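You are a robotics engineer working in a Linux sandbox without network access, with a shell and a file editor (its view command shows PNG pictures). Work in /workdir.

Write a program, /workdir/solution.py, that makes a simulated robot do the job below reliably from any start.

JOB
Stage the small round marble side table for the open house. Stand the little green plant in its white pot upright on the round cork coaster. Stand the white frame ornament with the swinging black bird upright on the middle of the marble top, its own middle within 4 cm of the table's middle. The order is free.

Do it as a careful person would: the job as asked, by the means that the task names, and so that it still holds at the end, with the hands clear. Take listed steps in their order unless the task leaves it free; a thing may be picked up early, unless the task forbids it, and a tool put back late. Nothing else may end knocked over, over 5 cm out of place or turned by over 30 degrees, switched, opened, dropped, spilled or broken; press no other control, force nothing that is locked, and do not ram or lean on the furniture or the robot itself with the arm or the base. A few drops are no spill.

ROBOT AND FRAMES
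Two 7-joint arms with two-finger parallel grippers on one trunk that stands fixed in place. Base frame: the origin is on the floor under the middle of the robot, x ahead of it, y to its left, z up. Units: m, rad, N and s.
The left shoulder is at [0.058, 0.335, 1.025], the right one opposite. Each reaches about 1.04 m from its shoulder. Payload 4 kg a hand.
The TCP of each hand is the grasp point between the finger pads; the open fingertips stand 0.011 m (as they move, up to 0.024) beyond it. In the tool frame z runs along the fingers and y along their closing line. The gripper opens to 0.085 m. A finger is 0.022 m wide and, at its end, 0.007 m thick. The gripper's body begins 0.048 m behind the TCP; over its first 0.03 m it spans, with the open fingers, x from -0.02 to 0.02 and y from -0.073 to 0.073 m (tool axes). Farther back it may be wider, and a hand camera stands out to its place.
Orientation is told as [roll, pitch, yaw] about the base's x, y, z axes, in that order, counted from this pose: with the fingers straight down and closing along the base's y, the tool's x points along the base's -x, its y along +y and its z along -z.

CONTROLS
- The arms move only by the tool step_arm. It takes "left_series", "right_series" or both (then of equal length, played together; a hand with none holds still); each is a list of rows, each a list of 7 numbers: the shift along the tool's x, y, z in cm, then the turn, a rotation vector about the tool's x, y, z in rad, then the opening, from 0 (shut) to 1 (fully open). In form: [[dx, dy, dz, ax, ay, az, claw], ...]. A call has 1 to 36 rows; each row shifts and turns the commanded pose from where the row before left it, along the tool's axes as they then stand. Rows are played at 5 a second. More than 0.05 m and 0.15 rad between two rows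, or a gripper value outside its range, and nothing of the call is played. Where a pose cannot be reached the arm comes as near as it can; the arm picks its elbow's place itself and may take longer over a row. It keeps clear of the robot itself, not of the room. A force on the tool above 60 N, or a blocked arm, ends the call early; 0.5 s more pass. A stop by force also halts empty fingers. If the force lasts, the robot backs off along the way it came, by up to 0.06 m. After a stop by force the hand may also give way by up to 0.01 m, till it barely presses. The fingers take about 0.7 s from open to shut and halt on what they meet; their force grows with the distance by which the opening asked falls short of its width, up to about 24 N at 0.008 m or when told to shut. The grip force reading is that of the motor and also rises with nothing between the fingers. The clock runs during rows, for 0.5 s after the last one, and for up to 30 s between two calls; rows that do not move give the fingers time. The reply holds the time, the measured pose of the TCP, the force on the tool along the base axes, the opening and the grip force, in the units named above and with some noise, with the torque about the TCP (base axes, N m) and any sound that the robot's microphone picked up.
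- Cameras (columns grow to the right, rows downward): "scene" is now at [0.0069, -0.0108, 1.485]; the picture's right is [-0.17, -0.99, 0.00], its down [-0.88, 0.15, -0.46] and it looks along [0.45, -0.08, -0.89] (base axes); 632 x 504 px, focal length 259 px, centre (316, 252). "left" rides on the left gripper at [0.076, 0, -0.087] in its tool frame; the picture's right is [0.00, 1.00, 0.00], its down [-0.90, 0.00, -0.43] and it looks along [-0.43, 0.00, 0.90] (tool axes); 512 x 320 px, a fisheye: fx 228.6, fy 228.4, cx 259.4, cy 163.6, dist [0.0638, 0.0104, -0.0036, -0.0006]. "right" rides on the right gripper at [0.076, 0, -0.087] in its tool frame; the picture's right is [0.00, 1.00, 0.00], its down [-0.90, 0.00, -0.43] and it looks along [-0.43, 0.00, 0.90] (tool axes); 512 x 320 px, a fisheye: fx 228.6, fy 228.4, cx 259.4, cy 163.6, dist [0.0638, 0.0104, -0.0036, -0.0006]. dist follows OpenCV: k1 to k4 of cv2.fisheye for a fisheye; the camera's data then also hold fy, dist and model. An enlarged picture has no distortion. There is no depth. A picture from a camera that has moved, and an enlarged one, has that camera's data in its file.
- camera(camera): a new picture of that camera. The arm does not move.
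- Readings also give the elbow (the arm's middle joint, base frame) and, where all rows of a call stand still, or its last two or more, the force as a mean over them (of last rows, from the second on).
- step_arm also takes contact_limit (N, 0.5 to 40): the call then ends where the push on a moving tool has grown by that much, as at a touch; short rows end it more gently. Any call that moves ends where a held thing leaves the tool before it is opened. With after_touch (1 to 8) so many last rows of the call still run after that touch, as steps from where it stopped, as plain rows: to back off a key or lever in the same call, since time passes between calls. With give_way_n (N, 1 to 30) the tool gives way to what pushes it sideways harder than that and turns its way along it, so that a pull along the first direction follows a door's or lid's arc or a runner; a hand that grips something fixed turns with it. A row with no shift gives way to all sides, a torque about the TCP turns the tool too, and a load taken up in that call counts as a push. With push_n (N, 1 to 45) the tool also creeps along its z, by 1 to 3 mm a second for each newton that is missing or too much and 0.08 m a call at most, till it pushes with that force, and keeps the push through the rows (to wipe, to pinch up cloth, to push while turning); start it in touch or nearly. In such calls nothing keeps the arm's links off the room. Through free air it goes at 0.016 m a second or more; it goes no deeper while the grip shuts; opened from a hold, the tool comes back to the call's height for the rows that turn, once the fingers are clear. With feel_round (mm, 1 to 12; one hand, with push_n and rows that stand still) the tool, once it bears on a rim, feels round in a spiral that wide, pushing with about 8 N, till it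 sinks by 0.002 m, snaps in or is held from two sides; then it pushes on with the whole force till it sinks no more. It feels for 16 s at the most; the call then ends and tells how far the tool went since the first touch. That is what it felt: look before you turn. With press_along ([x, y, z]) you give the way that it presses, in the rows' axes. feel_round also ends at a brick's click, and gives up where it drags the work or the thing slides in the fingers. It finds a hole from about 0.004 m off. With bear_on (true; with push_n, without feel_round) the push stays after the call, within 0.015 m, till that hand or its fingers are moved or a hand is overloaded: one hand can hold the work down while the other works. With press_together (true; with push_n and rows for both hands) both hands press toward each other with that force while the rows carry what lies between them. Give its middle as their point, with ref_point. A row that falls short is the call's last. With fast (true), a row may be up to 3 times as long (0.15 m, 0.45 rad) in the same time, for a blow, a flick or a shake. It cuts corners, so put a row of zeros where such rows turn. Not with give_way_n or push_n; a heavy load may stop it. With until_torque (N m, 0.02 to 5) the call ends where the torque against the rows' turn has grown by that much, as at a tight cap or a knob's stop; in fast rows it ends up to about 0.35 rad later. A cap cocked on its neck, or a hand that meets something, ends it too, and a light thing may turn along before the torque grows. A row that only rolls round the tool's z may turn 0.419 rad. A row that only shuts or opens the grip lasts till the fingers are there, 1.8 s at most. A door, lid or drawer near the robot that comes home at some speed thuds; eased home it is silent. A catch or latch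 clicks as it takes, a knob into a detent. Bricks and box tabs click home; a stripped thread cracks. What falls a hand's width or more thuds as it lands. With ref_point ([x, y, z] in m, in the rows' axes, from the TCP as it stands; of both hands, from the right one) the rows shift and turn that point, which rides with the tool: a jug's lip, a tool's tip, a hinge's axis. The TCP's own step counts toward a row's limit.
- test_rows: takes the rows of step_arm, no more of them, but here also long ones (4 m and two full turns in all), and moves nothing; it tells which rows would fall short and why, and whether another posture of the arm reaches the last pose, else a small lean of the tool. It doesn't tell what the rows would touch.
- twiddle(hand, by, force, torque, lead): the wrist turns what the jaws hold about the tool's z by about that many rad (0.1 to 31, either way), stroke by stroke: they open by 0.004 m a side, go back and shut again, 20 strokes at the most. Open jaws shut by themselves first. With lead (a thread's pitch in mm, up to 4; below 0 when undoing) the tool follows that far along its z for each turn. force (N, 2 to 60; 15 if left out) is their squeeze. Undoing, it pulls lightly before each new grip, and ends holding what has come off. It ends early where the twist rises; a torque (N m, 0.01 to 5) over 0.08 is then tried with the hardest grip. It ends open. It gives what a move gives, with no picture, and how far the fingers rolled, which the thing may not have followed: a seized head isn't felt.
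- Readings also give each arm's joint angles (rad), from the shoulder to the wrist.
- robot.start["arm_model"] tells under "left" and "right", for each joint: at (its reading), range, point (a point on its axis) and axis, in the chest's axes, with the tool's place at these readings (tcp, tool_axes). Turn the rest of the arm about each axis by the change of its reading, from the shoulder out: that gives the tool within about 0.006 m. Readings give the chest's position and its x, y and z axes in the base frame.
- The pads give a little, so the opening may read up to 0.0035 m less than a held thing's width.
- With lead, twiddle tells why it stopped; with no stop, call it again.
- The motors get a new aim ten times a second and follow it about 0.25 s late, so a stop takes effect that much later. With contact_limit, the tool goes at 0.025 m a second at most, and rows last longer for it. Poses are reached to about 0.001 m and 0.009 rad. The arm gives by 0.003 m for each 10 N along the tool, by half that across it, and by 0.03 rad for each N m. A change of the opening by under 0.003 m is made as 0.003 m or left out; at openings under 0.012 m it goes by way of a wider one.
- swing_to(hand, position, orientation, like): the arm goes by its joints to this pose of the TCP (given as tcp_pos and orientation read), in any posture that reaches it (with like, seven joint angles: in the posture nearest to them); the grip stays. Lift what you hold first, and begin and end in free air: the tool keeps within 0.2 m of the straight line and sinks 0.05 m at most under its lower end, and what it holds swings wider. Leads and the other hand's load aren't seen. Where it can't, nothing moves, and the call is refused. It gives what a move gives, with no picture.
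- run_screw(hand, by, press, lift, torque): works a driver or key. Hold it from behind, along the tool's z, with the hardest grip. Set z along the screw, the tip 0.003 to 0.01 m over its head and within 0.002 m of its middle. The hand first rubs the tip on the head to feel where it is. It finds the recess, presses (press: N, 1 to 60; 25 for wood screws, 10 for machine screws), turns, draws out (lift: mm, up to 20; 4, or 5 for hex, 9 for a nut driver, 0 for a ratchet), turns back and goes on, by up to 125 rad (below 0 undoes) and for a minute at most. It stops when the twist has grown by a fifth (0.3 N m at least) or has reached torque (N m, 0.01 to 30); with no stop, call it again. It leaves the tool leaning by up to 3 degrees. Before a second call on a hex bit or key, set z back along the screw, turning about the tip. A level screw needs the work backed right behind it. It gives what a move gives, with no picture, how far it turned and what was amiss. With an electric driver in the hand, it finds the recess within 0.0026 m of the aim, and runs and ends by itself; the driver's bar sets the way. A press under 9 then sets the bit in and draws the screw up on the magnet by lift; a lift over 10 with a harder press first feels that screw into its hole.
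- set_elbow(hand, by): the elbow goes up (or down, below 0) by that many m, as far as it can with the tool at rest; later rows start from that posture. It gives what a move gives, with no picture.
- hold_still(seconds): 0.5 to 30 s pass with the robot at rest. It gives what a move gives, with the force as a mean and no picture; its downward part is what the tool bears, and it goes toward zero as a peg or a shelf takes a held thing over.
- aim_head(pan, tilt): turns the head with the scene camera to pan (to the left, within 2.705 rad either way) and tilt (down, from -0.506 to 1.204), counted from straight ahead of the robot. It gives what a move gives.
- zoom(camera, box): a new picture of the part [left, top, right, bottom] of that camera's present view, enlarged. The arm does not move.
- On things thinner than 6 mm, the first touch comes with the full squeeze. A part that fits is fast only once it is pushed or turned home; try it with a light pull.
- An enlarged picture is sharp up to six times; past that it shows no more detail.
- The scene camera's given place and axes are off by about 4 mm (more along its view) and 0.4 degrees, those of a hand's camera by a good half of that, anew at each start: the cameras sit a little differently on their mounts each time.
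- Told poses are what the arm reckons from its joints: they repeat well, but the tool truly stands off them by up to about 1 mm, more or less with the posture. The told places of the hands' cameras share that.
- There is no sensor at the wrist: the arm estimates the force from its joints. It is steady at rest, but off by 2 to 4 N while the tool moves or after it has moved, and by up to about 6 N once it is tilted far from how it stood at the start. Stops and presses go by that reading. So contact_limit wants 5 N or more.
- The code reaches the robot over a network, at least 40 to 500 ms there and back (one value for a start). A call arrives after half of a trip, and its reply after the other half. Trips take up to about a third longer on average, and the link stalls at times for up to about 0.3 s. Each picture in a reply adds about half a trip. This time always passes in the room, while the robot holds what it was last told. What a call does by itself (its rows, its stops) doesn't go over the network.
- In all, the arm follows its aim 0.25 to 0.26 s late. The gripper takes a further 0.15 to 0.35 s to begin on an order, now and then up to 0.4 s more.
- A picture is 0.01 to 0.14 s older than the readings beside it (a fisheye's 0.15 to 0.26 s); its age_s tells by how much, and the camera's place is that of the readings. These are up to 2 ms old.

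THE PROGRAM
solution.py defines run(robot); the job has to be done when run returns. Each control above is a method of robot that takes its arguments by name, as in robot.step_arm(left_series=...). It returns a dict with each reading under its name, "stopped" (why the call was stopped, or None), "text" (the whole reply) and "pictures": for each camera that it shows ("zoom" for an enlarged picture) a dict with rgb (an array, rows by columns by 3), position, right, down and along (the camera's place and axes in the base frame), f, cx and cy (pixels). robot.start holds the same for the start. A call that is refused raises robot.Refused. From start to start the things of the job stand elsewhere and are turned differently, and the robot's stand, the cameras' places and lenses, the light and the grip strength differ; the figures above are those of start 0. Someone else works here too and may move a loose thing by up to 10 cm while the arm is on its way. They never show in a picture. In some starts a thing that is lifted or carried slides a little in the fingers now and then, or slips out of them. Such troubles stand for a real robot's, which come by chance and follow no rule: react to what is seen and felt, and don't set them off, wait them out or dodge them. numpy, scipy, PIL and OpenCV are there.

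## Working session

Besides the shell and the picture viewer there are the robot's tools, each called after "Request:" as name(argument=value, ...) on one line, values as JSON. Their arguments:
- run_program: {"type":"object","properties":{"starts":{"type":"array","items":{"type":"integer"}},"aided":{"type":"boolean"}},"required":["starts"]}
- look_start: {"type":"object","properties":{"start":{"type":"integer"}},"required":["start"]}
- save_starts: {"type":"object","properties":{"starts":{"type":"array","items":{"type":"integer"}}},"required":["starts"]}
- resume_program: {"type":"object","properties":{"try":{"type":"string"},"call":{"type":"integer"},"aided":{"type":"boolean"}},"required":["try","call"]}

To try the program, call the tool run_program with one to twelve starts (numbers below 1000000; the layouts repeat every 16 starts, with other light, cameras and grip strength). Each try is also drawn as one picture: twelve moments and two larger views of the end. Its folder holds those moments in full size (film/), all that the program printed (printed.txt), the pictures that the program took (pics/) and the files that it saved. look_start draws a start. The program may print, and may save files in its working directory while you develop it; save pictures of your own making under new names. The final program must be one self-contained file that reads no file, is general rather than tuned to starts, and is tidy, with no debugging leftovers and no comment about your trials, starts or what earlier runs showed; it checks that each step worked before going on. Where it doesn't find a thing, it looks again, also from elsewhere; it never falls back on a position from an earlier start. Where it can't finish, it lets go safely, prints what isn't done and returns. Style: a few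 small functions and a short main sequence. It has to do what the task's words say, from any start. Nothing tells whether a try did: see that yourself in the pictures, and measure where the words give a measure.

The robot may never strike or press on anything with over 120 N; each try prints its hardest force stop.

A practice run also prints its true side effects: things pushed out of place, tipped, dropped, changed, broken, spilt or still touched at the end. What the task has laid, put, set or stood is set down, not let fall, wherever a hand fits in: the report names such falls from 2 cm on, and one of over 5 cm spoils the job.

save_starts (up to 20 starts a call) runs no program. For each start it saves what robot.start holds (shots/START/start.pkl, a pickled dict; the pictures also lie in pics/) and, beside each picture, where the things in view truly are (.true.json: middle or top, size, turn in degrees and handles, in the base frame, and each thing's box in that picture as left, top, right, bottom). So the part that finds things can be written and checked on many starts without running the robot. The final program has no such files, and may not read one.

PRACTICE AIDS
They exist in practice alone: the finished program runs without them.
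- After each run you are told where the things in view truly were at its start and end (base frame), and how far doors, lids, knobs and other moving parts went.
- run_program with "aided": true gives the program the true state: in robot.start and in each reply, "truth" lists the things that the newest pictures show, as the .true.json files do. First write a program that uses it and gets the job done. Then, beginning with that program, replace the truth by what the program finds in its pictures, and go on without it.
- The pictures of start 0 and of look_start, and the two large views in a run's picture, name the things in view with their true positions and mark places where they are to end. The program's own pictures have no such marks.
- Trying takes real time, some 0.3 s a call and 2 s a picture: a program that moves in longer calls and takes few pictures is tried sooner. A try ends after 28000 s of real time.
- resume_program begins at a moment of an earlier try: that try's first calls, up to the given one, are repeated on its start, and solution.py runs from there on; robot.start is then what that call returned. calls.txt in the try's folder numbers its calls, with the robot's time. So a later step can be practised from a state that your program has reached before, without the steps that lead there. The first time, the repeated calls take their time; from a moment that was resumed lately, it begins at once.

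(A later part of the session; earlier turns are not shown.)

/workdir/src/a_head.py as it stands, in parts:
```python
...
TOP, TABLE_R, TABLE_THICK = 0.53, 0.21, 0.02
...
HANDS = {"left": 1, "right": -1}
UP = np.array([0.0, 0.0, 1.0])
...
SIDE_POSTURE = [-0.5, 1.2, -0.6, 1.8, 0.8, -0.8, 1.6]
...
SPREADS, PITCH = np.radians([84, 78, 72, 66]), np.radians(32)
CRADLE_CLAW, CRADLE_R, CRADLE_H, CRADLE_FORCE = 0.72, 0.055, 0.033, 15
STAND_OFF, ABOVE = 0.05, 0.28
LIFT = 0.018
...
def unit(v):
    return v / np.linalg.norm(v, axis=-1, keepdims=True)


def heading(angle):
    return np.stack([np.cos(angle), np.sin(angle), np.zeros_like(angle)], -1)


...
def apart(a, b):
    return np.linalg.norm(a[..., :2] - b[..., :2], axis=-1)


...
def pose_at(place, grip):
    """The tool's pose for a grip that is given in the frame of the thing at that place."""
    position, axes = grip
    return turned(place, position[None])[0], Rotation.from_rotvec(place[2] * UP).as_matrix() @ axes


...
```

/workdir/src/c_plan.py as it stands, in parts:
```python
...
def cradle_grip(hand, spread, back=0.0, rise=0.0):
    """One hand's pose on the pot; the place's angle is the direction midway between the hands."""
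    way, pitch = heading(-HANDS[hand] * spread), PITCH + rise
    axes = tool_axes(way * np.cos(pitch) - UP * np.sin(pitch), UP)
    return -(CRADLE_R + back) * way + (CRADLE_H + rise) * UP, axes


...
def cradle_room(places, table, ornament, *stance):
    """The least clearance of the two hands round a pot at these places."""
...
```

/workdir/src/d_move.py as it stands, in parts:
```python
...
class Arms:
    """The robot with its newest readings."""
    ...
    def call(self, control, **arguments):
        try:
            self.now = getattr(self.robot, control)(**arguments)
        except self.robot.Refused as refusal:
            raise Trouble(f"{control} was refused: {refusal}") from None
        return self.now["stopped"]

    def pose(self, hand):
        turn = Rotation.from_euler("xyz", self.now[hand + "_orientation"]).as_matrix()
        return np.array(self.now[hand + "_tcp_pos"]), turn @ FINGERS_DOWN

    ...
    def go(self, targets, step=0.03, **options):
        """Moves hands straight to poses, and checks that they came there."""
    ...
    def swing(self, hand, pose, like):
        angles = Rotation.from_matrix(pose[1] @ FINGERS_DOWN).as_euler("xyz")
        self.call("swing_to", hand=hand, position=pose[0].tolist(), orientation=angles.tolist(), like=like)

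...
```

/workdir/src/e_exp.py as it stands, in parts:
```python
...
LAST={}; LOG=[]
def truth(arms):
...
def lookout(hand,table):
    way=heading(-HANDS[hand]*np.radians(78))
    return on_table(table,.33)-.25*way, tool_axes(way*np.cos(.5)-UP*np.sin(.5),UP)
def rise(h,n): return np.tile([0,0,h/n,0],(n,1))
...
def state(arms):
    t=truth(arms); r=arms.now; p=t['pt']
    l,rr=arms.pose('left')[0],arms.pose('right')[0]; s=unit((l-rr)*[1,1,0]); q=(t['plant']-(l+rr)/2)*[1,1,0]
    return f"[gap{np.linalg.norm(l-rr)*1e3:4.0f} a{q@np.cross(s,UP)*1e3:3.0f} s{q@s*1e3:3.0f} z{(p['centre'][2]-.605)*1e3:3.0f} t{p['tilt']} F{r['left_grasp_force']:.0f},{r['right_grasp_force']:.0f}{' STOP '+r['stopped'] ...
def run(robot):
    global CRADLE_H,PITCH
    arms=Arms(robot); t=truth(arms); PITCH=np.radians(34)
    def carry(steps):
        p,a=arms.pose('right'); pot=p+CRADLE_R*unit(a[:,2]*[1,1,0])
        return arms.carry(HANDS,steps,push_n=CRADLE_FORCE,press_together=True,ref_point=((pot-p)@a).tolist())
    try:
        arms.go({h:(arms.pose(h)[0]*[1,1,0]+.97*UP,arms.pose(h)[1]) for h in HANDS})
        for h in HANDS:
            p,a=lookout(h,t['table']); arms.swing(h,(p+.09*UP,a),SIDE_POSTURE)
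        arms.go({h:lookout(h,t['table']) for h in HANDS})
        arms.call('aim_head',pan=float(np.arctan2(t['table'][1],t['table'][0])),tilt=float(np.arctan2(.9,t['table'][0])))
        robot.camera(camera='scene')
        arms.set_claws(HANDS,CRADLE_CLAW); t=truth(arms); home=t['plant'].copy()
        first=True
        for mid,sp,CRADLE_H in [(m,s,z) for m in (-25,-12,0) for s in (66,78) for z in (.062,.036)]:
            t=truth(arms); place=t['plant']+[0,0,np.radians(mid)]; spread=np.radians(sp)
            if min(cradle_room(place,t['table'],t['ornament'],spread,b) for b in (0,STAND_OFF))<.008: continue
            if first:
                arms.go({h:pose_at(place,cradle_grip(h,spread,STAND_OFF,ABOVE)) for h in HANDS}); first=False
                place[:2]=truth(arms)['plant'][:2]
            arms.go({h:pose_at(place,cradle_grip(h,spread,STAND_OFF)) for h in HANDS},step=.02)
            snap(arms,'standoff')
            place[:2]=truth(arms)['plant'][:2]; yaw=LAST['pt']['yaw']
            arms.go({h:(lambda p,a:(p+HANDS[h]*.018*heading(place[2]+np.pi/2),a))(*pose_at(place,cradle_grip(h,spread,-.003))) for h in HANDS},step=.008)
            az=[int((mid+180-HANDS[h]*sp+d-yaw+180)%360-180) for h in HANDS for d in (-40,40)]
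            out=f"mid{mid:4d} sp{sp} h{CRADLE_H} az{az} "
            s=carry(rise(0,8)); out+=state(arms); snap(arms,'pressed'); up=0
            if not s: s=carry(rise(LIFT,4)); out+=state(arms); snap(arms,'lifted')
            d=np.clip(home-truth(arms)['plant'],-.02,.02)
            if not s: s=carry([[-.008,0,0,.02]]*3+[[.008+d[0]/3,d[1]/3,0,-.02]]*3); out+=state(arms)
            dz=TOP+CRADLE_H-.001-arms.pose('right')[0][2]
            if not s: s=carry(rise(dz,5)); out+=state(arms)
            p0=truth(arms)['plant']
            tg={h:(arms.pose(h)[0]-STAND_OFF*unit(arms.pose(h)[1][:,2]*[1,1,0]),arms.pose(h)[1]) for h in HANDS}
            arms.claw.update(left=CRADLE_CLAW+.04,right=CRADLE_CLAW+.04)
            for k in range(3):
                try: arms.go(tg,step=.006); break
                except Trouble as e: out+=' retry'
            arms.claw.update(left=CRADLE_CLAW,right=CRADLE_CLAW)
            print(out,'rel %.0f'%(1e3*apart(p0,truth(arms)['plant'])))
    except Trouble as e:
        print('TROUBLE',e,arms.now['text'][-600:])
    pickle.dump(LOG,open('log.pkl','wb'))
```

Request:
run_program(starts=[18,23,27,31,17,29], aided=true)

```text
start 18: the program ran to its end; ended at 221 s after 167 calls; force stops 0; side effects: none; picture: runs/016_start18/film.png
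truly, at the start (base frame, m): potted succulent middle [0.475, 0.116, 0.605], turned 36.0 degrees; coaster top [0.416, -0.049, 0.536], turned -76.0 degrees; swing ornament middle [0.618, -0.075, 0.659], turned -149.0 degrees; marble side table top [0.532, 0.045, 0.53], turned -45.0 degrees; bird swing middle [0.617, -0.074, 0.634], turned to -1.9 degrees (shut -70.0, open 70.0); coaster middle [0.416, -0.049, 0.533], turned -76.0 degrees
truly, at the end (base frame, m): potted succulent middle [0.474, 0.116, 0.605], turned 50.0 degrees; coaster top [0.416, -0.049, 0.536], turned -76.0 degrees; swing ornament middle [0.618, -0.075, 0.659], turned -149.0 degrees; marble side table top [0.532, 0.045, 0.53], turned -45.0 degrees; coaster middle [0.416, -0.049, 0.533], turned -76.0 degrees; marble side table middle [0.532, 0.045, 0.265], turned -45.0 degrees; bird swing middle [0.617, -0.074, 0.634], turned to -1.8 degrees (shut -70.0, open 70.0)
truly, parts that move: bird swing turns from -70 (shut) to 70 (open) degrees: -1.9 at the start, -1.9 to -1.8 on the way, -1.8 at the end
mid -25 sp72 c0.7 h0.114 y  61 [gap 140 a 27 s  4 z  0 t0 F5,7][gap 138 a 27 s  3 z  0 t0 F3,0 STOP r3 (left hand) ] rel 1
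mid -25 sp72 c0.7 h0.106 y  51 [gap 135 a 22 s -0 z  2 t1 F4,8][gap 124 a 20 s -0 z 25 t1 F1,1][gap 117 a 22 s  2 z 27 t2 F5,1][gap 116 a 22 s  3 z 12 t3 F6,2] retry rel 12
mid -25 sp72 c1.0 h0.114 y  45 [gap 113 a 24 s -1 z  0 t0 F0,1][gap 100 a 20 s -0 z  6 t9 F1,2][gap  97 a 18 s  1 z  6 t9 F0,1][gap  97 a 17 s -0 z  5 t8 F1,2] retry rel 1
mid -25 sp72 c1.0 h0.106 y  45 [gap 119 a 22 s -0 z  1 t1 F0,1][gap 105 a 28 s  1 z  1 t1 F0,0][gap 102 a 22 s  3 z  2 t3 F1,1][gap 102 a 23 s  2 z  1 t2 F1,2] retry rel 1
mid -12 sp86 c0.7 h0.114 y  30 [gap 146 a  5 s -1 z  0 t0 F3,19][gap 144 a  4 s  1 z  0 t0 F5,1 STOP r2 (right hand)] rel 1
mid -12 sp86 c0.7 h0.106 y  35 [gap 139 a  4 s -1 z  1 t0 F3,3][gap 125 a  5 s -2 z 26 t1 F0,2][gap 115 a  4 s -2 z 29 t0 F1,3][gap 115 a  4 s -2 z 14 t0 F2,18] retry rel 4
mid -12 sp86 c1.0 h0.114 y  36 [gap 117 a  5 s -3 z  0 t0 F0,1][gap 104 a  7 s -2 z  4 t6 F0,0][gap 103 a  7 s -2 z  3 t6 F0,0][gap 103 a  5 s -3 z  1 t2 F2,1] retry rel 8
mid -12 sp86 c1.0 h0.106 y  40 [gap 119 a  6 s  0 z  0 t0 F0,1][gap 119 a  5 s  2 z 15 t2 F1,1][gap 115 a  6 s  2 z 12 t5 F0,0][gap 115 a  6 s  1 z  3 t4 F0,0] retry rel 3
mid   0 sp72 c0.7 h0.114 y  29 [gap 141 a 28 s -1 z  0 t0 F2,7][gap 135 a 39 s  0 z  9 t7 F2,3][gap 134 a 39 s  0 z  9 t6 F4,4][gap 133 a 37 s -0 z  2 t4 F8,7] retry rel 10
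mid   0 sp72 c0.7 h0.106 y  33 [gap 130 a 26 s -5 z  3 t3 F0,1][gap 123 a 22 s -6 z 23 t3 F7,6][gap 112 a 19 s -1 z 29 t1 F9,1][gap 116 a 19 s -2 z 27 t2 F0,0 STOP r1 (right hand)] rel 26
mid   0 sp72 c1.0 h0.114 y  44 [gap 112 a 24 s -1 z  0 t0 F0,2][gap 112 a 22 s -1 z  3 t5 F0,1 STOP r4 (right hand)] rel 6
mid   0 sp72 c1.0 h0.106 y  48 [gap 117 a 21 s -0 z  0 t0 F2,1][gap 116 a 22 s  1 z 15 t2 F2,2][gap 116 a 22 s  1 z 15 t3 F2,2][gap 115 a 22 s  1 z  1 t2 F2,2] retry rel 2

start 23: the program ran to its end; ended at 177 s after 140 calls; force stops 0; side effects: succulent tipped; picture: runs/016_start23/film.png
truly, at the start (base frame, m): potted succulent middle [0.597, 0.111, 0.605], turned -16.0 degrees; coaster top [0.523, -0.072, 0.536], turned -17.0 degrees; swing ornament middle [0.728, -0.014, 0.659], turned -127.0 degrees; marble side table top [0.605, 0.043, 0.53], turned -45.0 degrees; bird swing middle [0.727, -0.014, 0.634], turned to -1.9 degrees (shut -70.0, open 70.0); coaster middle [0.523, -0.072, 0.533], turned -17.0 degrees; marble side table middle [0.605, 0.043, 0.265], turned -45.0 degrees
truly, at the end (base frame, m): potted succulent middle [0.647, 0.072, 0.593], turned 74.0 degrees; coaster top [0.523, -0.072, 0.536], turned -17.0 degrees; swing ornament middle [0.728, -0.014, 0.659], turned -127.0 degrees; coaster middle [0.523, -0.072, 0.533], turned -17.0 degrees; bird swing middle [0.728, -0.014, 0.634], turned to -1.8 degrees (shut -70.0, open 70.0); marble side table middle [0.605, 0.043, 0.265], turned -45.0 degrees
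truly, parts that move: bird swing turns from -70 (shut) to 70 (open) degrees: -1.9 at the start, -1.9 to -1.8 on the way, -1.8 at the end
mid -25 sp72 c0.7 h0.114 y   9 [gap 138 a 26 s  1 z  0 t0 F4,4][gap 134 a 21 s  2 z  4 t6 F0,0 STOP r4 (left hand) ] rel 6
mid -25 sp72 c0.7 h0.106 y   2 [gap 122 a 26 s -0 z  7 t2 F1,1][gap 112 a 27 s -1 z 29 t3 F1,3][gap 111 a 27 s -0 z 29 t3 F2,4][gap 113 a 26 s -1 z 27 t3 F1,1 STOP r2 (left hand) ] rel 26
mid -25 sp72 c1.0 h0.114 y   3 [gap 107 a 17 s -1 z  0 t0 F1,2][gap  98 a 13 s  3 z  7 t11 F2,1][gap  97 a 13 s  5 z  8 t13 F3,1][gap  97 a 12 s  4 z  7 t12 F3,2] retry rel 8
mid -25 sp72 c1.0 h0.106 y  14 [gap 113 a 19 s  0 z  0 t0 F0,1][gap 103 a 16 s -1 z  4 t7 F0,2][gap 102 a 16 s  0 z  5 t7 F1,2][gap 102 a 15 s  1 z  4 t6 F1,2] retry rel 4
mid -12 sp86 c0.7 h0.114 y   4 [gap 140 a  5 s -3 z  0 t0 F4,4][gap 145 a  2 s  3 z  3 t4 F1,0 STOP r4 (right hand)] rel 7
mid -12 sp86 c0.7 h0.106 y   3 [gap 136 a  1 s-10 z  3 t6 F3,2][gap 135 a  2 s-10 z 20 t6 F4,9][gap 133 a  2 s-12 z 22 t8 F5,10][gap 128 a  3 s -8 z  6 t8 F4,4] retry rel 28
mid -12 sp86 c1.0 h0.114 y  12 [gap 110 a  3 s -1 z  0 t0 F2,0][gap 102 a -0 s  2 z  8 t9 F1,0][gap 101 a  0 s  3 z  8 t10 F1,0][gap 100 a  0 s  2 z  6 t9 F2,1] retry rel 4
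mid -12 sp86 c1.0 h0.106 y  17 [gap 118 a  4 s -0 z  0 t0 F1,0][gap 104 a  2 s  1 z  4 t5 F1,0][gap 102 a  2 s  2 z  4 t5 F1,0][gap 102 a  2 s -0 z  2 t4 F1,1] retry rel 3
mid   0 sp72 c0.7 h0.114 y   8 [gap 140 a 28 s -1 z  1 t1 F3,4][gap 130 a 27 s -1 z  2 t3 F0,3][gap 130 a 22 s -1 z  6 t9 F5,4][gap 130 a 25 s  1 z  0 t0 F11,16] retry rel 3
mid   0 sp72 c0.7 h0.106 y  12 [gap 127 a 19 s-12 z  4 t7 F2,2][gap 124 a 17 s-13 z 21 t11 F5,4][gap 125 a 14 s-15 z 16 t20 F1,1 STOP r6 (right hand)] rel 66

start 27: the program ran to its end; ended at 125 s after 98 calls; force stops 0; side effects: none; picture: runs/016_start27/film.png
truly, at the start (base frame, m): potted succulent middle [0.562, 0.202, 0.605], turned 73.0 degrees; coaster top [0.479, 0.045, 0.536], turned -45.0 degrees; swing ornament middle [0.653, 0.02, 0.659], turned -138.0 degrees; marble side table top [0.613, 0.105, 0.53], turned -45.0 degrees; bird swing middle [0.652, 0.02, 0.634], turned to -1.9 degrees (shut -70.0, open 70.0); coaster middle [0.479, 0.045, 0.533], turned -45.0 degrees
truly, at the end (base frame, m): potted succulent middle [0.608, 0.214, 0.605], turned 105.0 degrees; coaster top [0.479, 0.045, 0.536], turned -45.0 degrees; swing ornament middle [0.653, 0.02, 0.659], turned -138.0 degrees; marble side table top [0.613, 0.105, 0.53], turned -45.0 degrees; bird swing middle [0.653, 0.02, 0.634], turned to -1.8 degrees (shut -70.0, open 70.0); coaster middle [0.479, 0.045, 0.533], turned -45.0 degrees; marble side table middle [0.613, 0.105, 0.265], turned -45.0 degrees
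truly, parts that move: bird swing turns from -70 (shut) to 70 (open) degrees: -1.9 at the start, -1.9 to -1.8 on the way, -1.8 at the end
mid -25 sp72 c0.7 h0.114 y  98 [gap 139 a 26 s  2 z  0 t0 F13,6][gap 134 a 25 s  3 z  9 t1 F4,4][gap 135 a 23 s  2 z  7 t1 F7,5][gap 135 a 23 s  3 z  1 t1 F7,6] retry rel 2
mid -25 sp72 c0.7 h0.106 y  95 [gap 125 a 22 s -8 z  6 t4 F0,6][gap 124 a 22 s -8 z 23 t3 F4,4][gap 126 a 21 s -8 z 20 t3 F0,0 STOP r3 (left hand) ] retry rel 33
mid -25 sp72 c1.0 h0.114 y 102 [gap 109 a 19 s  2 z  0 t0 F2,2][gap  95 a 21 s -1 z  1 t2 F2,0][gap  93 a 20 s  1 z  1 t2 F2,0][gap  93 a 20 s -0 z  1 t1 F2,2] retry rel 3
mid -25 sp72 c1.0 h0.106 y  91 [gap 112 a 20 s  1 z  0 t0 F3,2][gap 101 a 18 s  2 z  3 t4 F2,0][gap  99 a 19 s  3 z  1 t2 F2,1][gap  99 a 20 s  3 z  1 t1 F3,1] retry rel 2
mid -12 sp86 c0.7 h0.114 y  75 [gap 151 a  7 s  1 z  0 t0 F0,19][gap 148 a  7 s  4 z  2 t3 F1,0 STOP r4 (right hand)] rel 2
mid -12 sp86 c0.7 h0.106 y  75 [gap 151 a 11 s  1 z  0 t0 F5,5][gap 143 a 18 s  0 z 20 t3 F19,3][gap 139 a 24 s  6 z 18 t12 F2,1 STOP r6 (left hand) ] rel 34
mid   0 sp72 c0.7 h0.114 y 104 [gap 143 a 25 s  1 z  0 t0 F4,5][gap 140 a 29 s  0 z  0 t0 F0,1 STOP r4 (left hand) ] rel 0

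start 31: the program ran to its end; ended at 179 s after 127 calls; force stops 0; side effects: none; picture: runs/016_start31/film.png
truly, at the start (base frame, m): potted succulent middle [0.591, 0.044, 0.605], turned -149.0 degrees; coaster top [0.48, -0.107, 0.536], turned 118.0 degrees; swing ornament middle [0.684, -0.065, 0.659], turned 45.0 degrees; marble side table top [0.585, 0.002, 0.53], turned -45.0 degrees; bird swing middle [0.685, -0.066, 0.634], turned to -1.9 degrees (shut -70.0, open 70.0); coaster middle [0.48, -0.107, 0.533], turned 118.0 degrees; marble side table middle [0.585, 0.002, 0.265], turned -45.0 degrees
truly, at the end (base frame, m): potted succulent middle [0.581, 0.045, 0.605], turned -124.0 degrees; coaster top [0.48, -0.107, 0.536], turned 118.0 degrees; swing ornament middle [0.684, -0.065, 0.659], turned 45.0 degrees; marble side table top [0.585, 0.002, 0.53], turned -45.0 degrees; bird swing middle [0.685, -0.066, 0.634], turned to -1.8 degrees (shut -70.0, open 70.0); coaster middle [0.48, -0.107, 0.533], turned 118.0 degrees; marble side table middle [0.585, 0.002, 0.265], turned -45.0 degrees
truly, parts that move: bird swing turns from -70 (shut) to 70 (open) degrees: -1.9 at the start, -1.9 to -1.8 on the way, -1.8 at the end
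mid -25 sp72 c0.7 h0.114 y-124 [gap 138 a 24 s  0 z  0 t0 F4,5][gap 139 a 25 s  2 z  0 t0 F1,0 STOP r3 (left hand) ] rel 0
mid -25 sp72 c0.7 h0.106 y-122 [gap 124 a 22 s  8 z  6 t5 F3,3][gap 125 a 21 s  8 z  7 t6 F1,0 STOP r2 (right hand)] rel 16
mid -25 sp72 c1.0 h0.114 y-122 [gap 106 a 17 s  1 z  0 t0 F1,1][gap  92 a 18 s  1 z  3 t5 F0,0][gap  84 a 14 s  1 z  0 t0 F0,0][gap  83 a 13 s  0 z  0 t0 F0,1] retry rel 3
mid -25 sp72 c1.0 h0.106 y-113 [gap 116 a 19 s  1 z  0 t0 F0,1][gap 115 a 19 s  3 z 14 t3 F1,1][gap  91 a 15 s  0 z  0 t0 F1,0][gap  91 a 16 s  1 z  0 t0 F0,1] retry rel 4
mid -12 sp86 c0.7 h0.114 y-124 [gap 149 a  7 s -0 z  0 t0 F3,5][gap 149 a  7 s  1 z 15 t2 F4,4][gap 148 a  8 s  1 z 15 t2 F2,5][gap 148 a  7 s  1 z  1 t2 F3,6] retry rel 4
mid   0 sp72 c0.7 h0.114 y-135 [gap 140 a 23 s  0 z  0 t0 F5,5][gap 139 a 24 s  0 z 15 t1 F5,5][gap 130 a 26 s  1 z  3 t5 F1,1 STOP r6 (left hand) ] rel 5
mid   0 sp72 c0.7 h0.106 y-122 [gap 127 a 22 s  5 z  4 t3 F3,3][gap 121 a 22 s  7 z 23 t5 F4,5][gap 121 a 22 s  8 z 24 t5 F4,5][gap 121 a 22 s  8 z  8 t5 F5,5] retry rel 28
mid   0 sp72 c1.0 h0.114 y-129 [gap 106 a 19 s  0 z  1 t1 F0,1][gap 103 a 30 s  2 z  9 t14 F0,0][gap 101 a 29 s  3 z  8 t14 F0,0][gap 101 a 26 s  2 z  6 t10 F0,1] retry rel 19
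mid   0 sp72 c1.0 h0.106 y-125 [gap 114 a 18 s  0 z  0 t0 F0,0][gap 106 a 23 s  2 z  6 t10 F0,0][gap 105 a 21 s  3 z  6 t9 F0,1][gap 105 a 20 s  2 z  4 t7 F0,1] retry rel 16

start 17: the program ran to its end; ended at 97 s after 72 calls; force stops 0; side effects: none; picture: runs/016_start17/film.png
truly, at the start (base frame, m): potted succulent middle [0.481, 0.133, 0.605], turned -45.0 degrees; coaster top [0.43, -0.048, 0.536], turned -45.0 degrees; swing ornament middle [0.629, -0.092, 0.659], turned -69.0 degrees; marble side table top [0.564, 0.013, 0.53], turned -45.0 degrees; bird swing middle [0.629, -0.092, 0.634], turned to -1.9 degrees (shut -70.0, open 70.0); coaster middle [0.43, -0.048, 0.533], turned -45.0 degrees
truly, at the end (base frame, m): potted succulent middle [0.473, 0.162, 0.605], turned -14.0 degrees; coaster top [0.43, -0.048, 0.536], turned -45.0 degrees; swing ornament middle [0.629, -0.092, 0.659], turned -69.0 degrees; marble side table top [0.564, 0.013, 0.53], turned -45.0 degrees; coaster middle [0.43, -0.048, 0.533], turned -45.0 degrees; bird swing middle [0.629, -0.092, 0.634], turned to -1.9 degrees (shut -70.0, open 70.0); marble side table middle [0.564, 0.013, 0.265], turned -45.0 degrees
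truly, parts that move: bird swing turns from -70 (shut) to 70 (open) degrees: -1.9 at the start, -1.9 to -1.9 on the way, -1.9 at the end
mid -25 sp72 c0.7 h0.114 y -20 [gap 135 a 26 s -3 z  0 t0 F2,5][gap 140 a 24 s -2 z  1 t2 F0,5 STOP r3 (right hand)] rel 2
mid -25 sp72 c0.7 h0.106 y -15 [gap 125 a 25 s -9 z  5 t6 F0,1][gap 114 a 23 s -3 z 29 t2 F2,3][gap 112 a 21 s -2 z 28 t1 F2,9][gap 112 a 22 s -1 z 24 t1 F0,1 STOP r3 (right hand)] rel 21
mid -25 sp72 c1.0 h0.114 y   0 [gap 110 a 17 s -2 z  0 t0 F1,0][gap  98 a 13 s  3 z  7 t11 F0,0][gap  97 a 12 s  2 z  7 t12 F1,0][gap  98 a 12 s  2 z  6 t10 F1,2] retry rel 3
mid -25 sp72 c1.0 h0.106 y  11 [gap 113 a 19 s -1 z  0 t0 F1,1][gap 103 a 17 s  1 z  4 t7 F0,0][gap 101 a 16 s  1 z  5 t8 F0,1][gap 101 a 16 s  1 z  4 t7 F0,2] retry rel 2
mid -12 sp86 c0.7 h0.114 y   1 [gap 143 a  5 s -1 z  0 t0 F5,5][gap 144 a  3 s  1 z  1 t1 F0,1 STOP r4 (left hand) ] rel 27

start 29: the program ran to its end; ended at 139 s after 91 calls; force stops 0; side effects: none; picture: runs/016_start29/film.png
truly, at the start (base frame, m): potted succulent middle [0.704, 0.062, 0.605], turned -172.0 degrees; coaster top [0.619, -0.095, 0.536], turned -45.0 degrees; swing ornament middle [0.767, -0.116, 0.659], turned -137.0 degrees; marble side table top [0.753, -0.034, 0.53], turned -45.0 degrees; bird swing middle [0.766, -0.115, 0.634], turned to -1.9 degrees (shut -70.0, open 70.0); coaster middle [0.619, -0.095, 0.533], turned -45.0 degrees
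truly, at the end (base frame, m): potted succulent middle [0.696, 0.061, 0.605], turned -179.0 degrees; coaster top [0.619, -0.095, 0.536], turned -45.0 degrees; swing ornament middle [0.767, -0.116, 0.659], turned -137.0 degrees; marble side table top [0.753, -0.034, 0.53], turned -45.0 degrees; bird swing middle [0.766, -0.115, 0.634], turned to -1.8 degrees (shut -70.0, open 70.0); coaster middle [0.619, -0.095, 0.533], turned -45.0 degrees; marble side table middle [0.753, -0.034, 0.265], turned -45.0 degrees
truly, parts that move: bird swing turns from -70 (shut) to 70 (open) degrees: -1.9 at the start, -1.9 to -1.8 on the way, -1.8 at the end
mid -25 sp72 c1.0 h0.114 y-147 [gap 103 a 17 s  1 z  0 t0 F0,1][gap  96 a 17 s  3 z  8 t3 F0,1][gap  95 a 17 s  4 z  7 t5 F1,1][gap  95 a 16 s  2 z  2 t4 F1,1] retry rel 9
mid -25 sp72 c1.0 h0.106 y-146 [gap 113 a 19 s  0 z  0 t0 F0,1][gap  96 a 17 s  2 z  2 t3 F0,1][gap  95 a 17 s  2 z  2 t4 F1,0][gap  95 a 17 s  0 z  1 t1 F1,2] retry rel 6
mid   0 sp72 c0.7 h0.114 y-170 [gap 140 a 24 s -0 z  0 t0 F4,5][gap 127 a 24 s -0 z  1 t2 F2,2][gap 125 a 24 s  1 z  1 t2 F5,4][gap 125 a 23 s  1 z  0 t0 F18,12] retry rel 2
mid   0 sp72 c0.7 h0.106 y-167 [gap 121 a 16 s  2 z  7 t3 F0,1][gap 118 a 19 s  2 z 26 t2 F2,1][gap 121 a 17 s  4 z 23 t3 F0,0 STOP r2 (left hand) ] rel 21
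mid   0 sp72 c1.0 h0.114 y-174 [gap 108 a 18 s  2 z  0 t0 F1,0][gap 104 a 18 s  3 z 12 t3 F0,0][gap  86 a 14 s  3 z  1 t1 F1,0][gap  85 a 14 s  2 z  0 t0 F1,1] retry rel 4
mid   0 sp72 c1.0 h0.106 y-177 [gap 114 a 19 s  2 z  0 t0 F0,1][gap 113 a 19 s  1 z 14 t0 F1,1][gap 100 a 15 s  1 z  3 t4 F1,0][gap  99 a 14 s  3 z  1 t1 F2,2] retry rel 5
```

```bash
cd /workdir/src; python - <<'E'
s=open('e_exp.py').read()
i=s.index("def run(robot)")
s=s[:i]+'''def run(robot):
    global CRADLE_H,PITCH,CRADLE_R
    arms=Arms(robot); t=truth(arms); PITCH=np.radians(30); CRADLE_H=.03; CRADLE_R=.052; claw=.8
    def carry(steps,press):
        p,a=arms.pose('right'); pot=p+CRADLE_R*unit(a[:,2]*[1,1,0])
        return arms.carry(HANDS,steps,ref_point=((pot-p)@a).tolist(),**(dict(push_n=20,press_together=True) if press else {}))
    def st():
        r=arms.now; return state(arms)[:-1]+' f%.0f,%.0f]'%(np.hypot(*r['left_contact_force'][:2]),np.hypot(*r['right_contact_force'][:2]))
    try:
        arms.go({h:(arms.pose(h)[0]*[1,1,0]+.97*UP,arms.pose(h)[1]) for h in HANDS})
        for h in HANDS:
            p,a=lookout(h,t['table']); arms.swing(h,(p+.09*UP,a),SIDE_POSTURE)
        arms.go({h:lookout(h,t['table']) for h in HANDS})
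        arms.call('aim_head',pan=float(np.arctan2(t['table'][1],t['table'][0])),tilt=float(np.arctan2(.9,t['table'][0])))
        robot.camera(camera='scene')
        t=truth(arms); home=t['plant'].copy()
        first=True
        for mid,sp,press in [(m,s,c) for m,s in ((-25,74),(-12,84),(0,74),(-12,74)) for c in (0,1)]:
            t=truth(arms); place=t['plant']+[0,0,np.radians(mid)]; spread=np.radians(sp)
            if min(cradle_room(place,t['table'],t['ornament'],spread,b) for b in (0,STAND_OFF))<.006 or apart(place,t['table'])>.16 or t['pt']['tilt']>10: continue
            arms.claw.update(left=claw,right=claw)
            if first:
                for up in (.28,.2,.14,.1):
                    arms.go({h:pose_at(place,cradle_grip(h,spread,STAND_OFF,up)) for h in HANDS}); first=False
                    place[:2]=truth(arms)['plant'][:2]
            arms.go({h:pose_at(place,cradle_grip(h,spread,STAND_OFF)) for h in HANDS},step=.02,contact_limit=12)
            place[:2]=truth(arms)['plant'][:2]; yaw=LAST['pt']['yaw']
            arms.go({h:(lambda p,a:(p+HANDS[h]*.02*heading(place[2]+np.pi/2),a))(*pose_at(place,cradle_grip(h,spread))) for h in HANDS},step=.008)
            az=[int((mid+180-HANDS[h]*sp+d-yaw+180)%360-180) for h in HANDS for d in (-48,48)]
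            out=f"m{mid} s{sp} {'PRESS' if press else 'plain'} az{az} "
            s=carry(rise(0,10),1); out+=st()
            if not s: s=carry(rise(LIFT,6),press); out+=st()
            d=np.clip(home-truth(arms)['plant'],-.02,.02)
            if not s: s=carry([[-.005,0,0,.01]]*5,press); out+=st()
            if not s: s=carry([[.005+d[0]/5,d[1]/5,0,-.01]]*5,press); out+=st()
            dz=TOP+CRADLE_H-.001-arms.pose('right')[0][2]
            if not s: s=carry(rise(dz,6),press); out+=st()
            p0=truth(arms)['plant']
            tg={h:(arms.pose(h)[0]-STAND_OFF*unit(arms.pose(h)[1][:,2]*[1,1,0]),arms.pose(h)[1]) for h in HANDS}
            for k in range(3):
                try: arms.go(tg,step=.004); break
                except Trouble as e: out+=' retry'
            print(out.replace('stopped in row ','r').replace(': the held thing left the tool;',''),'rel %.0f'%(1e3*apart(p0,truth(arms)['plant'])))
    except Trouble as e:
        print('TROUBLE',e,arms.now['text'][-300:])
'''
open('e_exp3.py','w').write(s)
E
cat a_head.py c_plan.py d_move.py e_exp3.py > ../solution.py
```

```text
(no output)
```

Request:
run_program(starts=[18,23,27,31,17], aided=true)

```text
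start 18: the program ran to its end; ended at 165 s after 78 calls; force stops 0; side effects: none; picture: runs/017_start18/film.png
truly, at the start (base frame, m): potted succulent middle [0.475, 0.116, 0.605], turned 36.0 degrees; coaster top [0.416, -0.049, 0.536], turned -76.0 degrees; swing ornament middle [0.618, -0.075, 0.659], turned -149.0 degrees; marble side table top [0.532, 0.045, 0.53], turned -45.0 degrees; bird swing middle [0.617, -0.074, 0.634], turned to -1.9 degrees (shut -70.0, open 70.0); coaster middle [0.416, -0.049, 0.533], turned -76.0 degrees
truly, at the end (base frame, m): potted succulent middle [0.465, 0.113, 0.605], turned 30.0 degrees; coaster top [0.416, -0.049, 0.536], turned -76.0 degrees; swing ornament middle [0.618, -0.075, 0.659], turned -149.0 degrees; marble side table top [0.532, 0.045, 0.53], turned -45.0 degrees; coaster middle [0.416, -0.049, 0.533], turned -76.0 degrees; marble side table middle [0.532, 0.045, 0.265], turned -45.0 degrees; bird swing middle [0.617, -0.074, 0.634], turned to -1.9 degrees (shut -70.0, open 70.0)
truly, parts that move: bird swing turns from -70 (shut) to 70 (open) degrees: -1.9 at the start, -1.9 to -1.9 on the way, -1.9 at the end
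m-25 s74 plain az[-3, 93, 145, -119] [gap  91 a 17 s  1 z  0 t0 F6,19 f16,20][gap  94 a 17 s -2 z  5 t2 F6,2 STOP r4 (right hand) f5,6] rel 4
m-25 s74 PRESS az[-4, 92, 144, -120] [gap  87 a 14 s -0 z  0 t0 F21,18 f19,19][gap  87 a 14 s -1 z 15 t1 F20,18 f20,21][gap  87 a 14 s -1 z 15 t1 F20,18 f19,20][gap  87 a 13 s -1 z 15 t1 F20,18 f20,20][gap  87 a 14 s -2 z  1 t1 F21,18 f21,21] retry rel 7
m-12 s84 plain az[-3, 93, 165, -99] [gap  90 a  5 s -0 z  0 t0 F20,20 f18,19][gap  90 a  6 s -1 z 16 t1 F20,21 f19,18][gap  90 a  6 s -1 z 16 t1 F20,21 f17,17][gap  90 a  5 s -2 z 16 t2 F20,21 f19,18][gap  90 a  6 s -1 z  1 t2 F20,20 f19,19] retry rel 5
m-12 s84 PRESS az[-2, 94, 166, -98] [gap  91 a  5 s -0 z  0 t0 F21,22 f19,19][gap  91 a  5 s -1 z 16 t1 F21,22 f20,20][gap  91 a  6 s -0 z 15 t1 F20,22 f20,21][gap  91 a  6 s -1 z 16 t2 F21,22 f21,20][gap  91 a  6 s -1 z  1 t2 F21,22 f22,20] retry rel 5
m0 s74 plain az[18, 114, 166, -98] [gap  87 a 13 s  0 z  0 t0 F20,21 f20,21][gap  87 a 14 s  0 z 16 t0 F20,22 f18,19][gap  87 a 13 s -1 z 16 t1 F20,21 f18,18][gap  87 a 13 s -0 z 16 t1 F20,21 f17,19][gap  87 a 14 s -0 z  0 t1 F20,21 f20,18] retry rel 8
m0 s74 PRESS az[16, 112, 164, -100] [gap  87 a 14 s -0 z  0 t0 F21,20 f20,20][gap  87 a 14 s -0 z 16 t0 F20,20 f22,19][gap  87 a 14 s -1 z 16 t1 F20,20 f21,19][gap  87 a 14 s -0 z 16 t0 F21,20 f19,19][gap  87 a 14 s -0 z  1 t0 F20,19 f21,19] retry rel 10
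m-12 s74 plain az[2, 98, 150, -114] [gap  91 a 15 s  1 z  0 t1 F21,12 f19,20][gap  91 a 16 s  2 z 16 t1 F21,13 f20,19][gap  91 a 15 s  2 z 17 t1 F21,13 f20,19][gap  91 a 15 s  1 z 16 t1 F21,12 f20,19][gap  91 a 15 s  1 z  1 t1 F20,12 f20,19] retry rel 10
m-12 s74 PRESS az[6, 102, 154, -110] [gap  88 a 14 s  1 z  1 t1 F21,20 f19,20][gap  88 a 14 s  0 z 17 t1 F21,21 f20,19][gap  88 a 15 s  1 z 16 t1 F21,20 f20,20][gap  88 a 14 s  0 z 17 t1 F21,20 f19,19][gap  88 a 14 s  1 z  2 t1 F20,20 f20,20] retry rel 12

start 23: the program ran to its end; ended at 159 s after 74 calls; force stops 0; side effects: none; picture: runs/017_start23/film.png
truly, at the start (base frame, m): potted succulent middle [0.597, 0.111, 0.605], turned -16.0 degrees; coaster top [0.523, -0.072, 0.536], turned -17.0 degrees; swing ornament middle [0.728, -0.014, 0.659], turned -127.0 degrees; marble side table top [0.605, 0.043, 0.53], turned -45.0 degrees; bird swing middle [0.727, -0.014, 0.634], turned to -1.9 degrees (shut -70.0, open 70.0); coaster middle [0.523, -0.072, 0.533], turned -17.0 degrees; marble side table middle [0.605, 0.043, 0.265], turned -45.0 degrees
truly, at the end (base frame, m): potted succulent middle [0.591, 0.11, 0.605], turned -32.0 degrees; coaster top [0.523, -0.072, 0.536], turned -17.0 degrees; swing ornament middle [0.728, -0.014, 0.659], turned -127.0 degrees; marble side table top [0.605, 0.043, 0.53], turned -45.0 degrees; coaster middle [0.523, -0.072, 0.533], turned -17.0 degrees; marble side table middle [0.605, 0.043, 0.265], turned -45.0 degrees; bird swing middle [0.727, -0.014, 0.634], turned to -1.8 degrees (shut -70.0, open 70.0)
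truly, parts that move: bird swing turns from -70 (shut) to 70 (open) degrees: -1.9 at the start, -1.9 to -1.8 on the way, -1.8 at the end
m-25 s74 plain az[49, 145, -163, -67] [gap 111 a 11 s-10 z  0 t0 F8,18 f18,20][gap 107 a  7 s-14 z 12 t5 F9,20 f16,15][gap 111 a  9 s-12 z 10 t5 F2,10 STOP r4 (left hand)  f6,4] rel 11
m-25 s74 PRESS az[63, 159, -149, -53] [gap  91 a 15 s -2 z  0 t0 F28,18 f20,18][gap  93 a 16 s  0 z  1 t2 F10,3 STOP r2 (right hand) f7,6] retry rel 4
m-12 s84 plain az[78, 174, -114, -18] [gap  95 a  4 s -3 z  0 t0 F9,19 f21,20][gap  95 a  4 s -3 z 17 t1 F7,20 f19,20][gap  92 a  5 s -5 z 18 t4 F18,18 f19,19][gap  93 a  5 s -5 z 18 t4 F18,19 f19,17][gap  93 a  5 s -4 z  3 t4 F19,18 f17,16] retry rel 7
m-12 s84 PRESS az[83, 179, -109, -13] [gap  93 a  6 s -2 z  1 t2 F20,19 f20,19][gap  93 a  6 s -4 z 18 t5 F20,18 f21,19][gap  93 a  6 s -5 z 18 t5 F19,18 f22,19][gap  93 a  6 s -5 z 17 t5 F19,18 f21,19][gap  93 a  6 s -6 z  4 t5 F19,18 f19,18] retry rel 12
m0 s74 plain az[107, -157, -105, -9] [gap  88 a 13 s -0 z  0 t0 F20,19 f20,19][gap  88 a 13 s -1 z 16 t0 F20,18 f18,18][gap  89 a 13 s -1 z 16 t0 F20,19 f17,19][gap  88 a 13 s -0 z 16 t1 F20,18 f20,19][gap  88 a 13 s -1 z  0 t1 F20,18 f18,19] retry rel 8
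m0 s74 PRESS az[104, -160, -108, -12] [gap  88 a 13 s -1 z  0 t0 F21,21 f20,18][gap  88 a 13 s -1 z 16 t0 F21,21 f21,20][gap  89 a 13 s -2 z 16 t1 F21,21 f21,21][gap  89 a 14 s -2 z 16 t1 F21,21 f21,20][gap  89 a 13 s -2 z  1 t1 F21,21 f22,18] retry rel 11
m-12 s74 plain az[92, -172, -120, -24] [gap 110 a  8 s  8 z  1 t1 F19,18 f23,23][gap 111 a  9 s  9 z 17 t1 F18,17 f24,22][gap 111 a  8 s  8 z 17 t1 F19,19 f22,22][gap 118 a  8 s  7 z 14 t2 F6,3 STOP r5 (right hand) f9,6] rel 15
m-12 s74 PRESS az[93, -171, -119, -23] [gap 111 a 10 s  8 z  1 t1 F20,10 f23,20][gap 111 a 10 s  7 z 17 t2 F20,10 f22,23][gap 110 a 10 s  8 z 17 t2 F20,10 f23,22][gap 110 a 10 s  8 z 17 t2 F19,11 f24,22][gap 110 a 10 s  8 z  3 t2 F19,10 f22,19] retry rel 9

start 27: the program ran to its end; ended at 137 s after 66 calls; force stops 0; side effects: none; picture: runs/017_start27/film.png
truly, at the start (base frame, m): potted succulent middle [0.562, 0.202, 0.605], turned 73.0 degrees; coaster top [0.479, 0.045, 0.536], turned -45.0 degrees; swing ornament middle [0.653, 0.02, 0.659], turned -138.0 degrees; marble side table top [0.613, 0.105, 0.53], turned -45.0 degrees; bird swing middle [0.652, 0.02, 0.634], turned to -1.9 degrees (shut -70.0, open 70.0); coaster middle [0.479, 0.045, 0.533], turned -45.0 degrees
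truly, at the end (base frame, m): potted succulent middle [0.556, 0.2, 0.605], turned 117.0 degrees; coaster top [0.479, 0.045, 0.536], turned -45.0 degrees; swing ornament middle [0.653, 0.02, 0.659], turned -138.0 degrees; marble side table top [0.613, 0.105, 0.53], turned -45.0 degrees; coaster middle [0.479, 0.045, 0.533], turned -45.0 degrees; marble side table middle [0.613, 0.105, 0.265], turned -45.0 degrees; bird swing middle [0.652, 0.02, 0.634], turned to -1.8 degrees (shut -70.0, open 70.0)
truly, parts that move: bird swing turns from -70 (shut) to 70 (open) degrees: -1.9 at the start, -1.9 to -1.8 on the way, -1.8 at the end
m-25 s74 plain az[-40, 56, 108, -156] [gap  99 a 17 s -5 z  0 t0 F6,38 f18,19][gap 100 a 17 s -5 z  3 t2 F0,5 STOP r3 (right hand) f3,3] rel 3
m-25 s74 PRESS az[-44, 52, 104, -160] [gap 104 a 16 s -7 z  0 t0 F6,19 f20,21][gap  97 a 19 s -7 z  6 t3 F0,2 STOP r5 (right hand) f4,4] rel 6
m-12 s84 plain az[-40, 56, 128, -136] [gap 104 a  9 s -5 z  0 t0 F4,19 f20,19][gap 103 a  9 s -6 z 16 t2 F4,19 f18,17][gap 103 a  9 s -6 z 16 t2 F5,19 f20,19][gap 103 a  8 s -7 z 16 t3 F5,18 f20,20][gap 103 a  9 s -7 z  2 t3 F5,18 f21,19] retry rel 7
m-12 s84 PRESS az[-41, 55, 127, -137] [gap 109 a  6 s -8 z  0 t0 F4,18 f17,20][gap 112 a  6 s -8 z  1 t2 F0,6 STOP r4 (left hand)  f5,4] retry rel 3
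m0 s74 plain az[-17, 79, 131, -133] [gap  97 a 21 s -7 z  0 t0 F19,20 f19,19][gap 103 a 23 s -7 z  2 t2 F5,8 STOP r3 (left hand)  f5,5] retry rel 2
m0 s74 PRESS az[-44, 52, 104, -160] [gap 105 a 16 s -8 z  0 t0 F5,19 f18,22][gap 106 a 16 s -8 z 14 t1 F5,41 f20,20][gap  94 a 18 s-11 z  8 t5 F0,24 STOP r5 (right hand) f6,5] retry rel 10
m-12 s74 plain az[-60, 36, 88, -176] [gap  89 a 14 s -2 z  1 t2 F19,20 f18,21][gap  89 a 13 s -2 z 17 t2 F19,19 f18,17][gap  89 a 13 s -1 z 18 t2 F19,19 f18,18][gap  89 a 13 s -1 z 17 t3 F19,19 f17,19][gap  89 a 13 s -1 z  3 t3 F18,19 f18,20] retry rel 3
m-12 s74 PRESS az[-63, 33, 85, -179] [gap  90 a 13 s  0 z  0 t0 F17,17 f19,19][gap  90 a 14 s  0 z 17 t1 F17,18 f20,18][gap  90 a 14 s  0 z 17 t0 F16,17 f22,19][gap  90 a 14 s -0 z 17 t0 F16,18 f21,20][gap  90 a 14 s -0 z  3 t0 F17,17 f21,20] retry rel 8

start 31: the program ran to its end; ended at 136 s after 60 calls; force stops 0; side effects: none; picture: runs/017_start31/film.png
truly, at the start (base frame, m): potted succulent middle [0.591, 0.044, 0.605], turned -149.0 degrees; coaster top [0.48, -0.107, 0.536], turned 118.0 degrees; swing ornament middle [0.684, -0.065, 0.659], turned 45.0 degrees; marble side table top [0.585, 0.002, 0.53], turned -45.0 degrees; bird swing middle [0.685, -0.066, 0.634], turned to -1.9 degrees (shut -70.0, open 70.0); coaster middle [0.48, -0.107, 0.533], turned 118.0 degrees; marble side table middle [0.585, 0.002, 0.265], turned -45.0 degrees
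truly, at the end (base frame, m): potted succulent middle [0.573, 0.049, 0.605], turned -134.0 degrees; coaster top [0.48, -0.107, 0.536], turned 118.0 degrees; swing ornament middle [0.684, -0.065, 0.659], turned 45.0 degrees; marble side table top [0.585, 0.002, 0.53], turned -45.0 degrees; coaster middle [0.48, -0.107, 0.533], turned 118.0 degrees; marble side table middle [0.585, 0.002, 0.265], turned -45.0 degrees; bird swing middle [0.685, -0.066, 0.634], turned to -1.9 degrees (shut -70.0, open 70.0)
truly, parts that move: bird swing turns from -70 (shut) to 70 (open) degrees: -1.9 at the start, -1.9 to -1.9 on the way, -1.9 at the end
m-25 s74 plain az[-178, -82, -30, 66] [gap 103 a 10 s  8 z  0 t0 F22,10 f19,19][gap 103 a 11 s  8 z 16 t1 F22,10 f18,19][gap 103 a 11 s  7 z 16 t1 F21,9 f19,18][gap 103 a 10 s  7 z 16 t1 F22,10 f20,19][gap 103 a 11 s  7 z  1 t1 F22,9 f18,20] retry rel 9
m-25 s74 PRESS az[177, -87, -35, 61] [gap 107 a 10 s  8 z  0 t0 F22,10 f20,20][gap 106 a 11 s  7 z 16 t2 F22,10 f22,20][gap 106 a 10 s  7 z 16 t2 F22,11 f21,23][gap 106 a 10 s  7 z 16 t2 F21,10 f20,21][gap 106 a 10 s  6 z  2 t2 F21,11 f22,21] retry rel 8
m-12 s84 plain az[172, -92, -20, 76] [gap 107 a  0 s  8 z  0 t0 F22,9 f20,19][gap 109 a -1 s  8 z 16 t1 F22,18 f21,21][gap 109 a -2 s  8 z 16 t1 F22,17 f24,24][gap 109 a -1 s  7 z 16 t2 F22,16 f24,25][gap 110 a -2 s  8 z  1 t1 F22,16 f25,24] retry rel 4
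m-12 s84 PRESS az[172, -92, -20, 76] [gap 106 a  0 s  7 z  0 t0 F6,8 f20,19][gap 105 a -2 s  7 z 16 t3 F22,20 f22,22][gap 105 a -2 s  8 z 17 t3 F22,19 f21,22][gap 106 a -2 s  5 z 15 t4 F17,7 STOP r5 (right hand) f7,6] retry rel 8
m-12 s74 plain az[172, -92, -40, 56] [gap  98 a 15 s  5 z  0 t0 F21,0 f16,12][gap  97 a 15 s  4 z 17 t1 F21,3 f13,12][gap  95 a 14 s  3 z 18 t1 F22,2 f12,13][gap  98 a 16 s  2 z 15 t2 F18,0 STOP r2 (right hand) f4,4] retry rel 10
m-12 s74 PRESS az[173, -91, -39, 57] [gap  97 a 15 s  3 z  0 t0 F21,1 f14,15][gap  99 a 16 s  2 z 16 t1 F20,9 f22,22][gap  95 a  6 s  5 z  9 t16 F17,0 STOP r5 (right hand) f4,2] retry rel 19

start 17: the program ran to its end; ended at 158 s after 73 calls; force stops 0; side effects: none; picture: runs/017_start17/film.png
truly, at the start (base frame, m): potted succulent middle [0.481, 0.133, 0.605], turned -45.0 degrees; coaster top [0.43, -0.048, 0.536], turned -45.0 degrees; swing ornament middle [0.629, -0.092, 0.659], turned -69.0 degrees; marble side table top [0.564, 0.013, 0.53], turned -45.0 degrees; bird swing middle [0.629, -0.092, 0.634], turned to -1.9 degrees (shut -70.0, open 70.0); coaster middle [0.43, -0.048, 0.533], turned -45.0 degrees
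truly, at the end (base frame, m): potted succulent middle [0.473, 0.133, 0.605], turned -58.0 degrees; coaster top [0.43, -0.048, 0.536], turned -45.0 degrees; swing ornament middle [0.629, -0.092, 0.659], turned -69.0 degrees; marble side table top [0.564, 0.013, 0.53], turned -45.0 degrees; coaster middle [0.43, -0.048, 0.533], turned -45.0 degrees; marble side table middle [0.564, 0.013, 0.265], turned -45.0 degrees; bird swing middle [0.629, -0.092, 0.634], turned to -1.9 degrees (shut -70.0, open 70.0)
truly, parts that move: bird swing turns from -70 (shut) to 70 (open) degrees: -1.9 at the start, -1.9 to -1.9 on the way, -1.9 at the end
m-25 s74 plain az[72, 168, -140, -44] [gap  90 a 14 s -0 z  0 t0 F19,20 f18,19][gap  89 a 15 s -2 z 16 t3 F20,7 f17,17][gap  92 a 17 s -3 z 11 t3 F0,4 STOP r5 (right hand) f4,4] retry rel 6
m-25 s74 PRESS az[64, 160, -148, -52] [gap  91 a 14 s -2 z  0 t0 F28,21 f19,20][gap  93 a 15 s  1 z  0 t0 F10,3 STOP r2 (right hand) f6,6] rel 1
m-12 s84 plain az[80, 176, -112, -16] [gap  93 a  5 s -2 z  1 t1 F20,19 f18,21][gap  93 a  6 s -2 z 17 t2 F19,19 f19,17][gap  89 a  6 s -3 z 18 t7 F30,19 f16,16][gap  89 a  6 s -3 z 18 t6 F30,19 f15,19][gap  89 a  5 s -3 z  4 t6 F30,19 f20,17] retry rel 7
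m-12 s84 PRESS az[83, 179, -109, -13] [gap  92 a  6 s -2 z  1 t1 F18,21 f19,20][gap  87 a  6 s -8 z 15 t10 F12,21 STOP r6 (right hand) f7,7] retry rel 24
m0 s74 plain az[111, -153, -101, -5] [gap  89 a 14 s  0 z  0 t0 F19,19 f18,20][gap  89 a 13 s -0 z 16 t0 F19,19 f18,19][gap  89 a 13 s -0 z 16 t0 F19,18 f21,17][gap  89 a 14 s  1 z 15 t0 F20,19 f17,19][gap  89 a 14 s  0 z  1 t1 F19,18 f18,19] retry rel 6
m0 s74 PRESS az[109, -155, -103, -7] [gap  89 a 14 s -0 z  0 t0 F19,19 f18,19][gap  89 a 13 s -0 z 15 t1 F18,18 f20,21][gap  89 a 13 s  0 z 16 t1 F19,19 f19,21][gap  89 a 13 s -1 z 15 t1 F19,18 f20,20][gap  89 a 13 s -0 z  1 t1 F19,18 f18,20] retry rel 7
m-12 s74 plain az[96, -168, -116, -20] [gap  88 a 13 s -0 z  0 t0 F20,19 f18,20][gap  88 a 14 s -0 z 16 t0 F20,19 f19,18][gap  89 a 14 s -0 z 14 t0 F20,18 f20,17][gap  90 a 14 s -1 z 14 t0 F20,18 f18,19][gap  90 a 14 s -1 z  1 t0 F20,18 f18,19] retry rel 7
m-12 s74 PRESS az[103, -161, -109, -13] [gap  88 a 13 s  0 z  0 t0 F19,20 f18,20][gap  88 a 14 s -1 z 14 t1 F18,20 f20,19][gap  88 a 14 s -1 z 14 t1 F17,20 f19,20][gap  88 a 14 s -1 z 14 t1 F18,20 f21,21][gap  88 a 14 s -1 z  1 t1 F18,19 f21,20] retry rel 9
```

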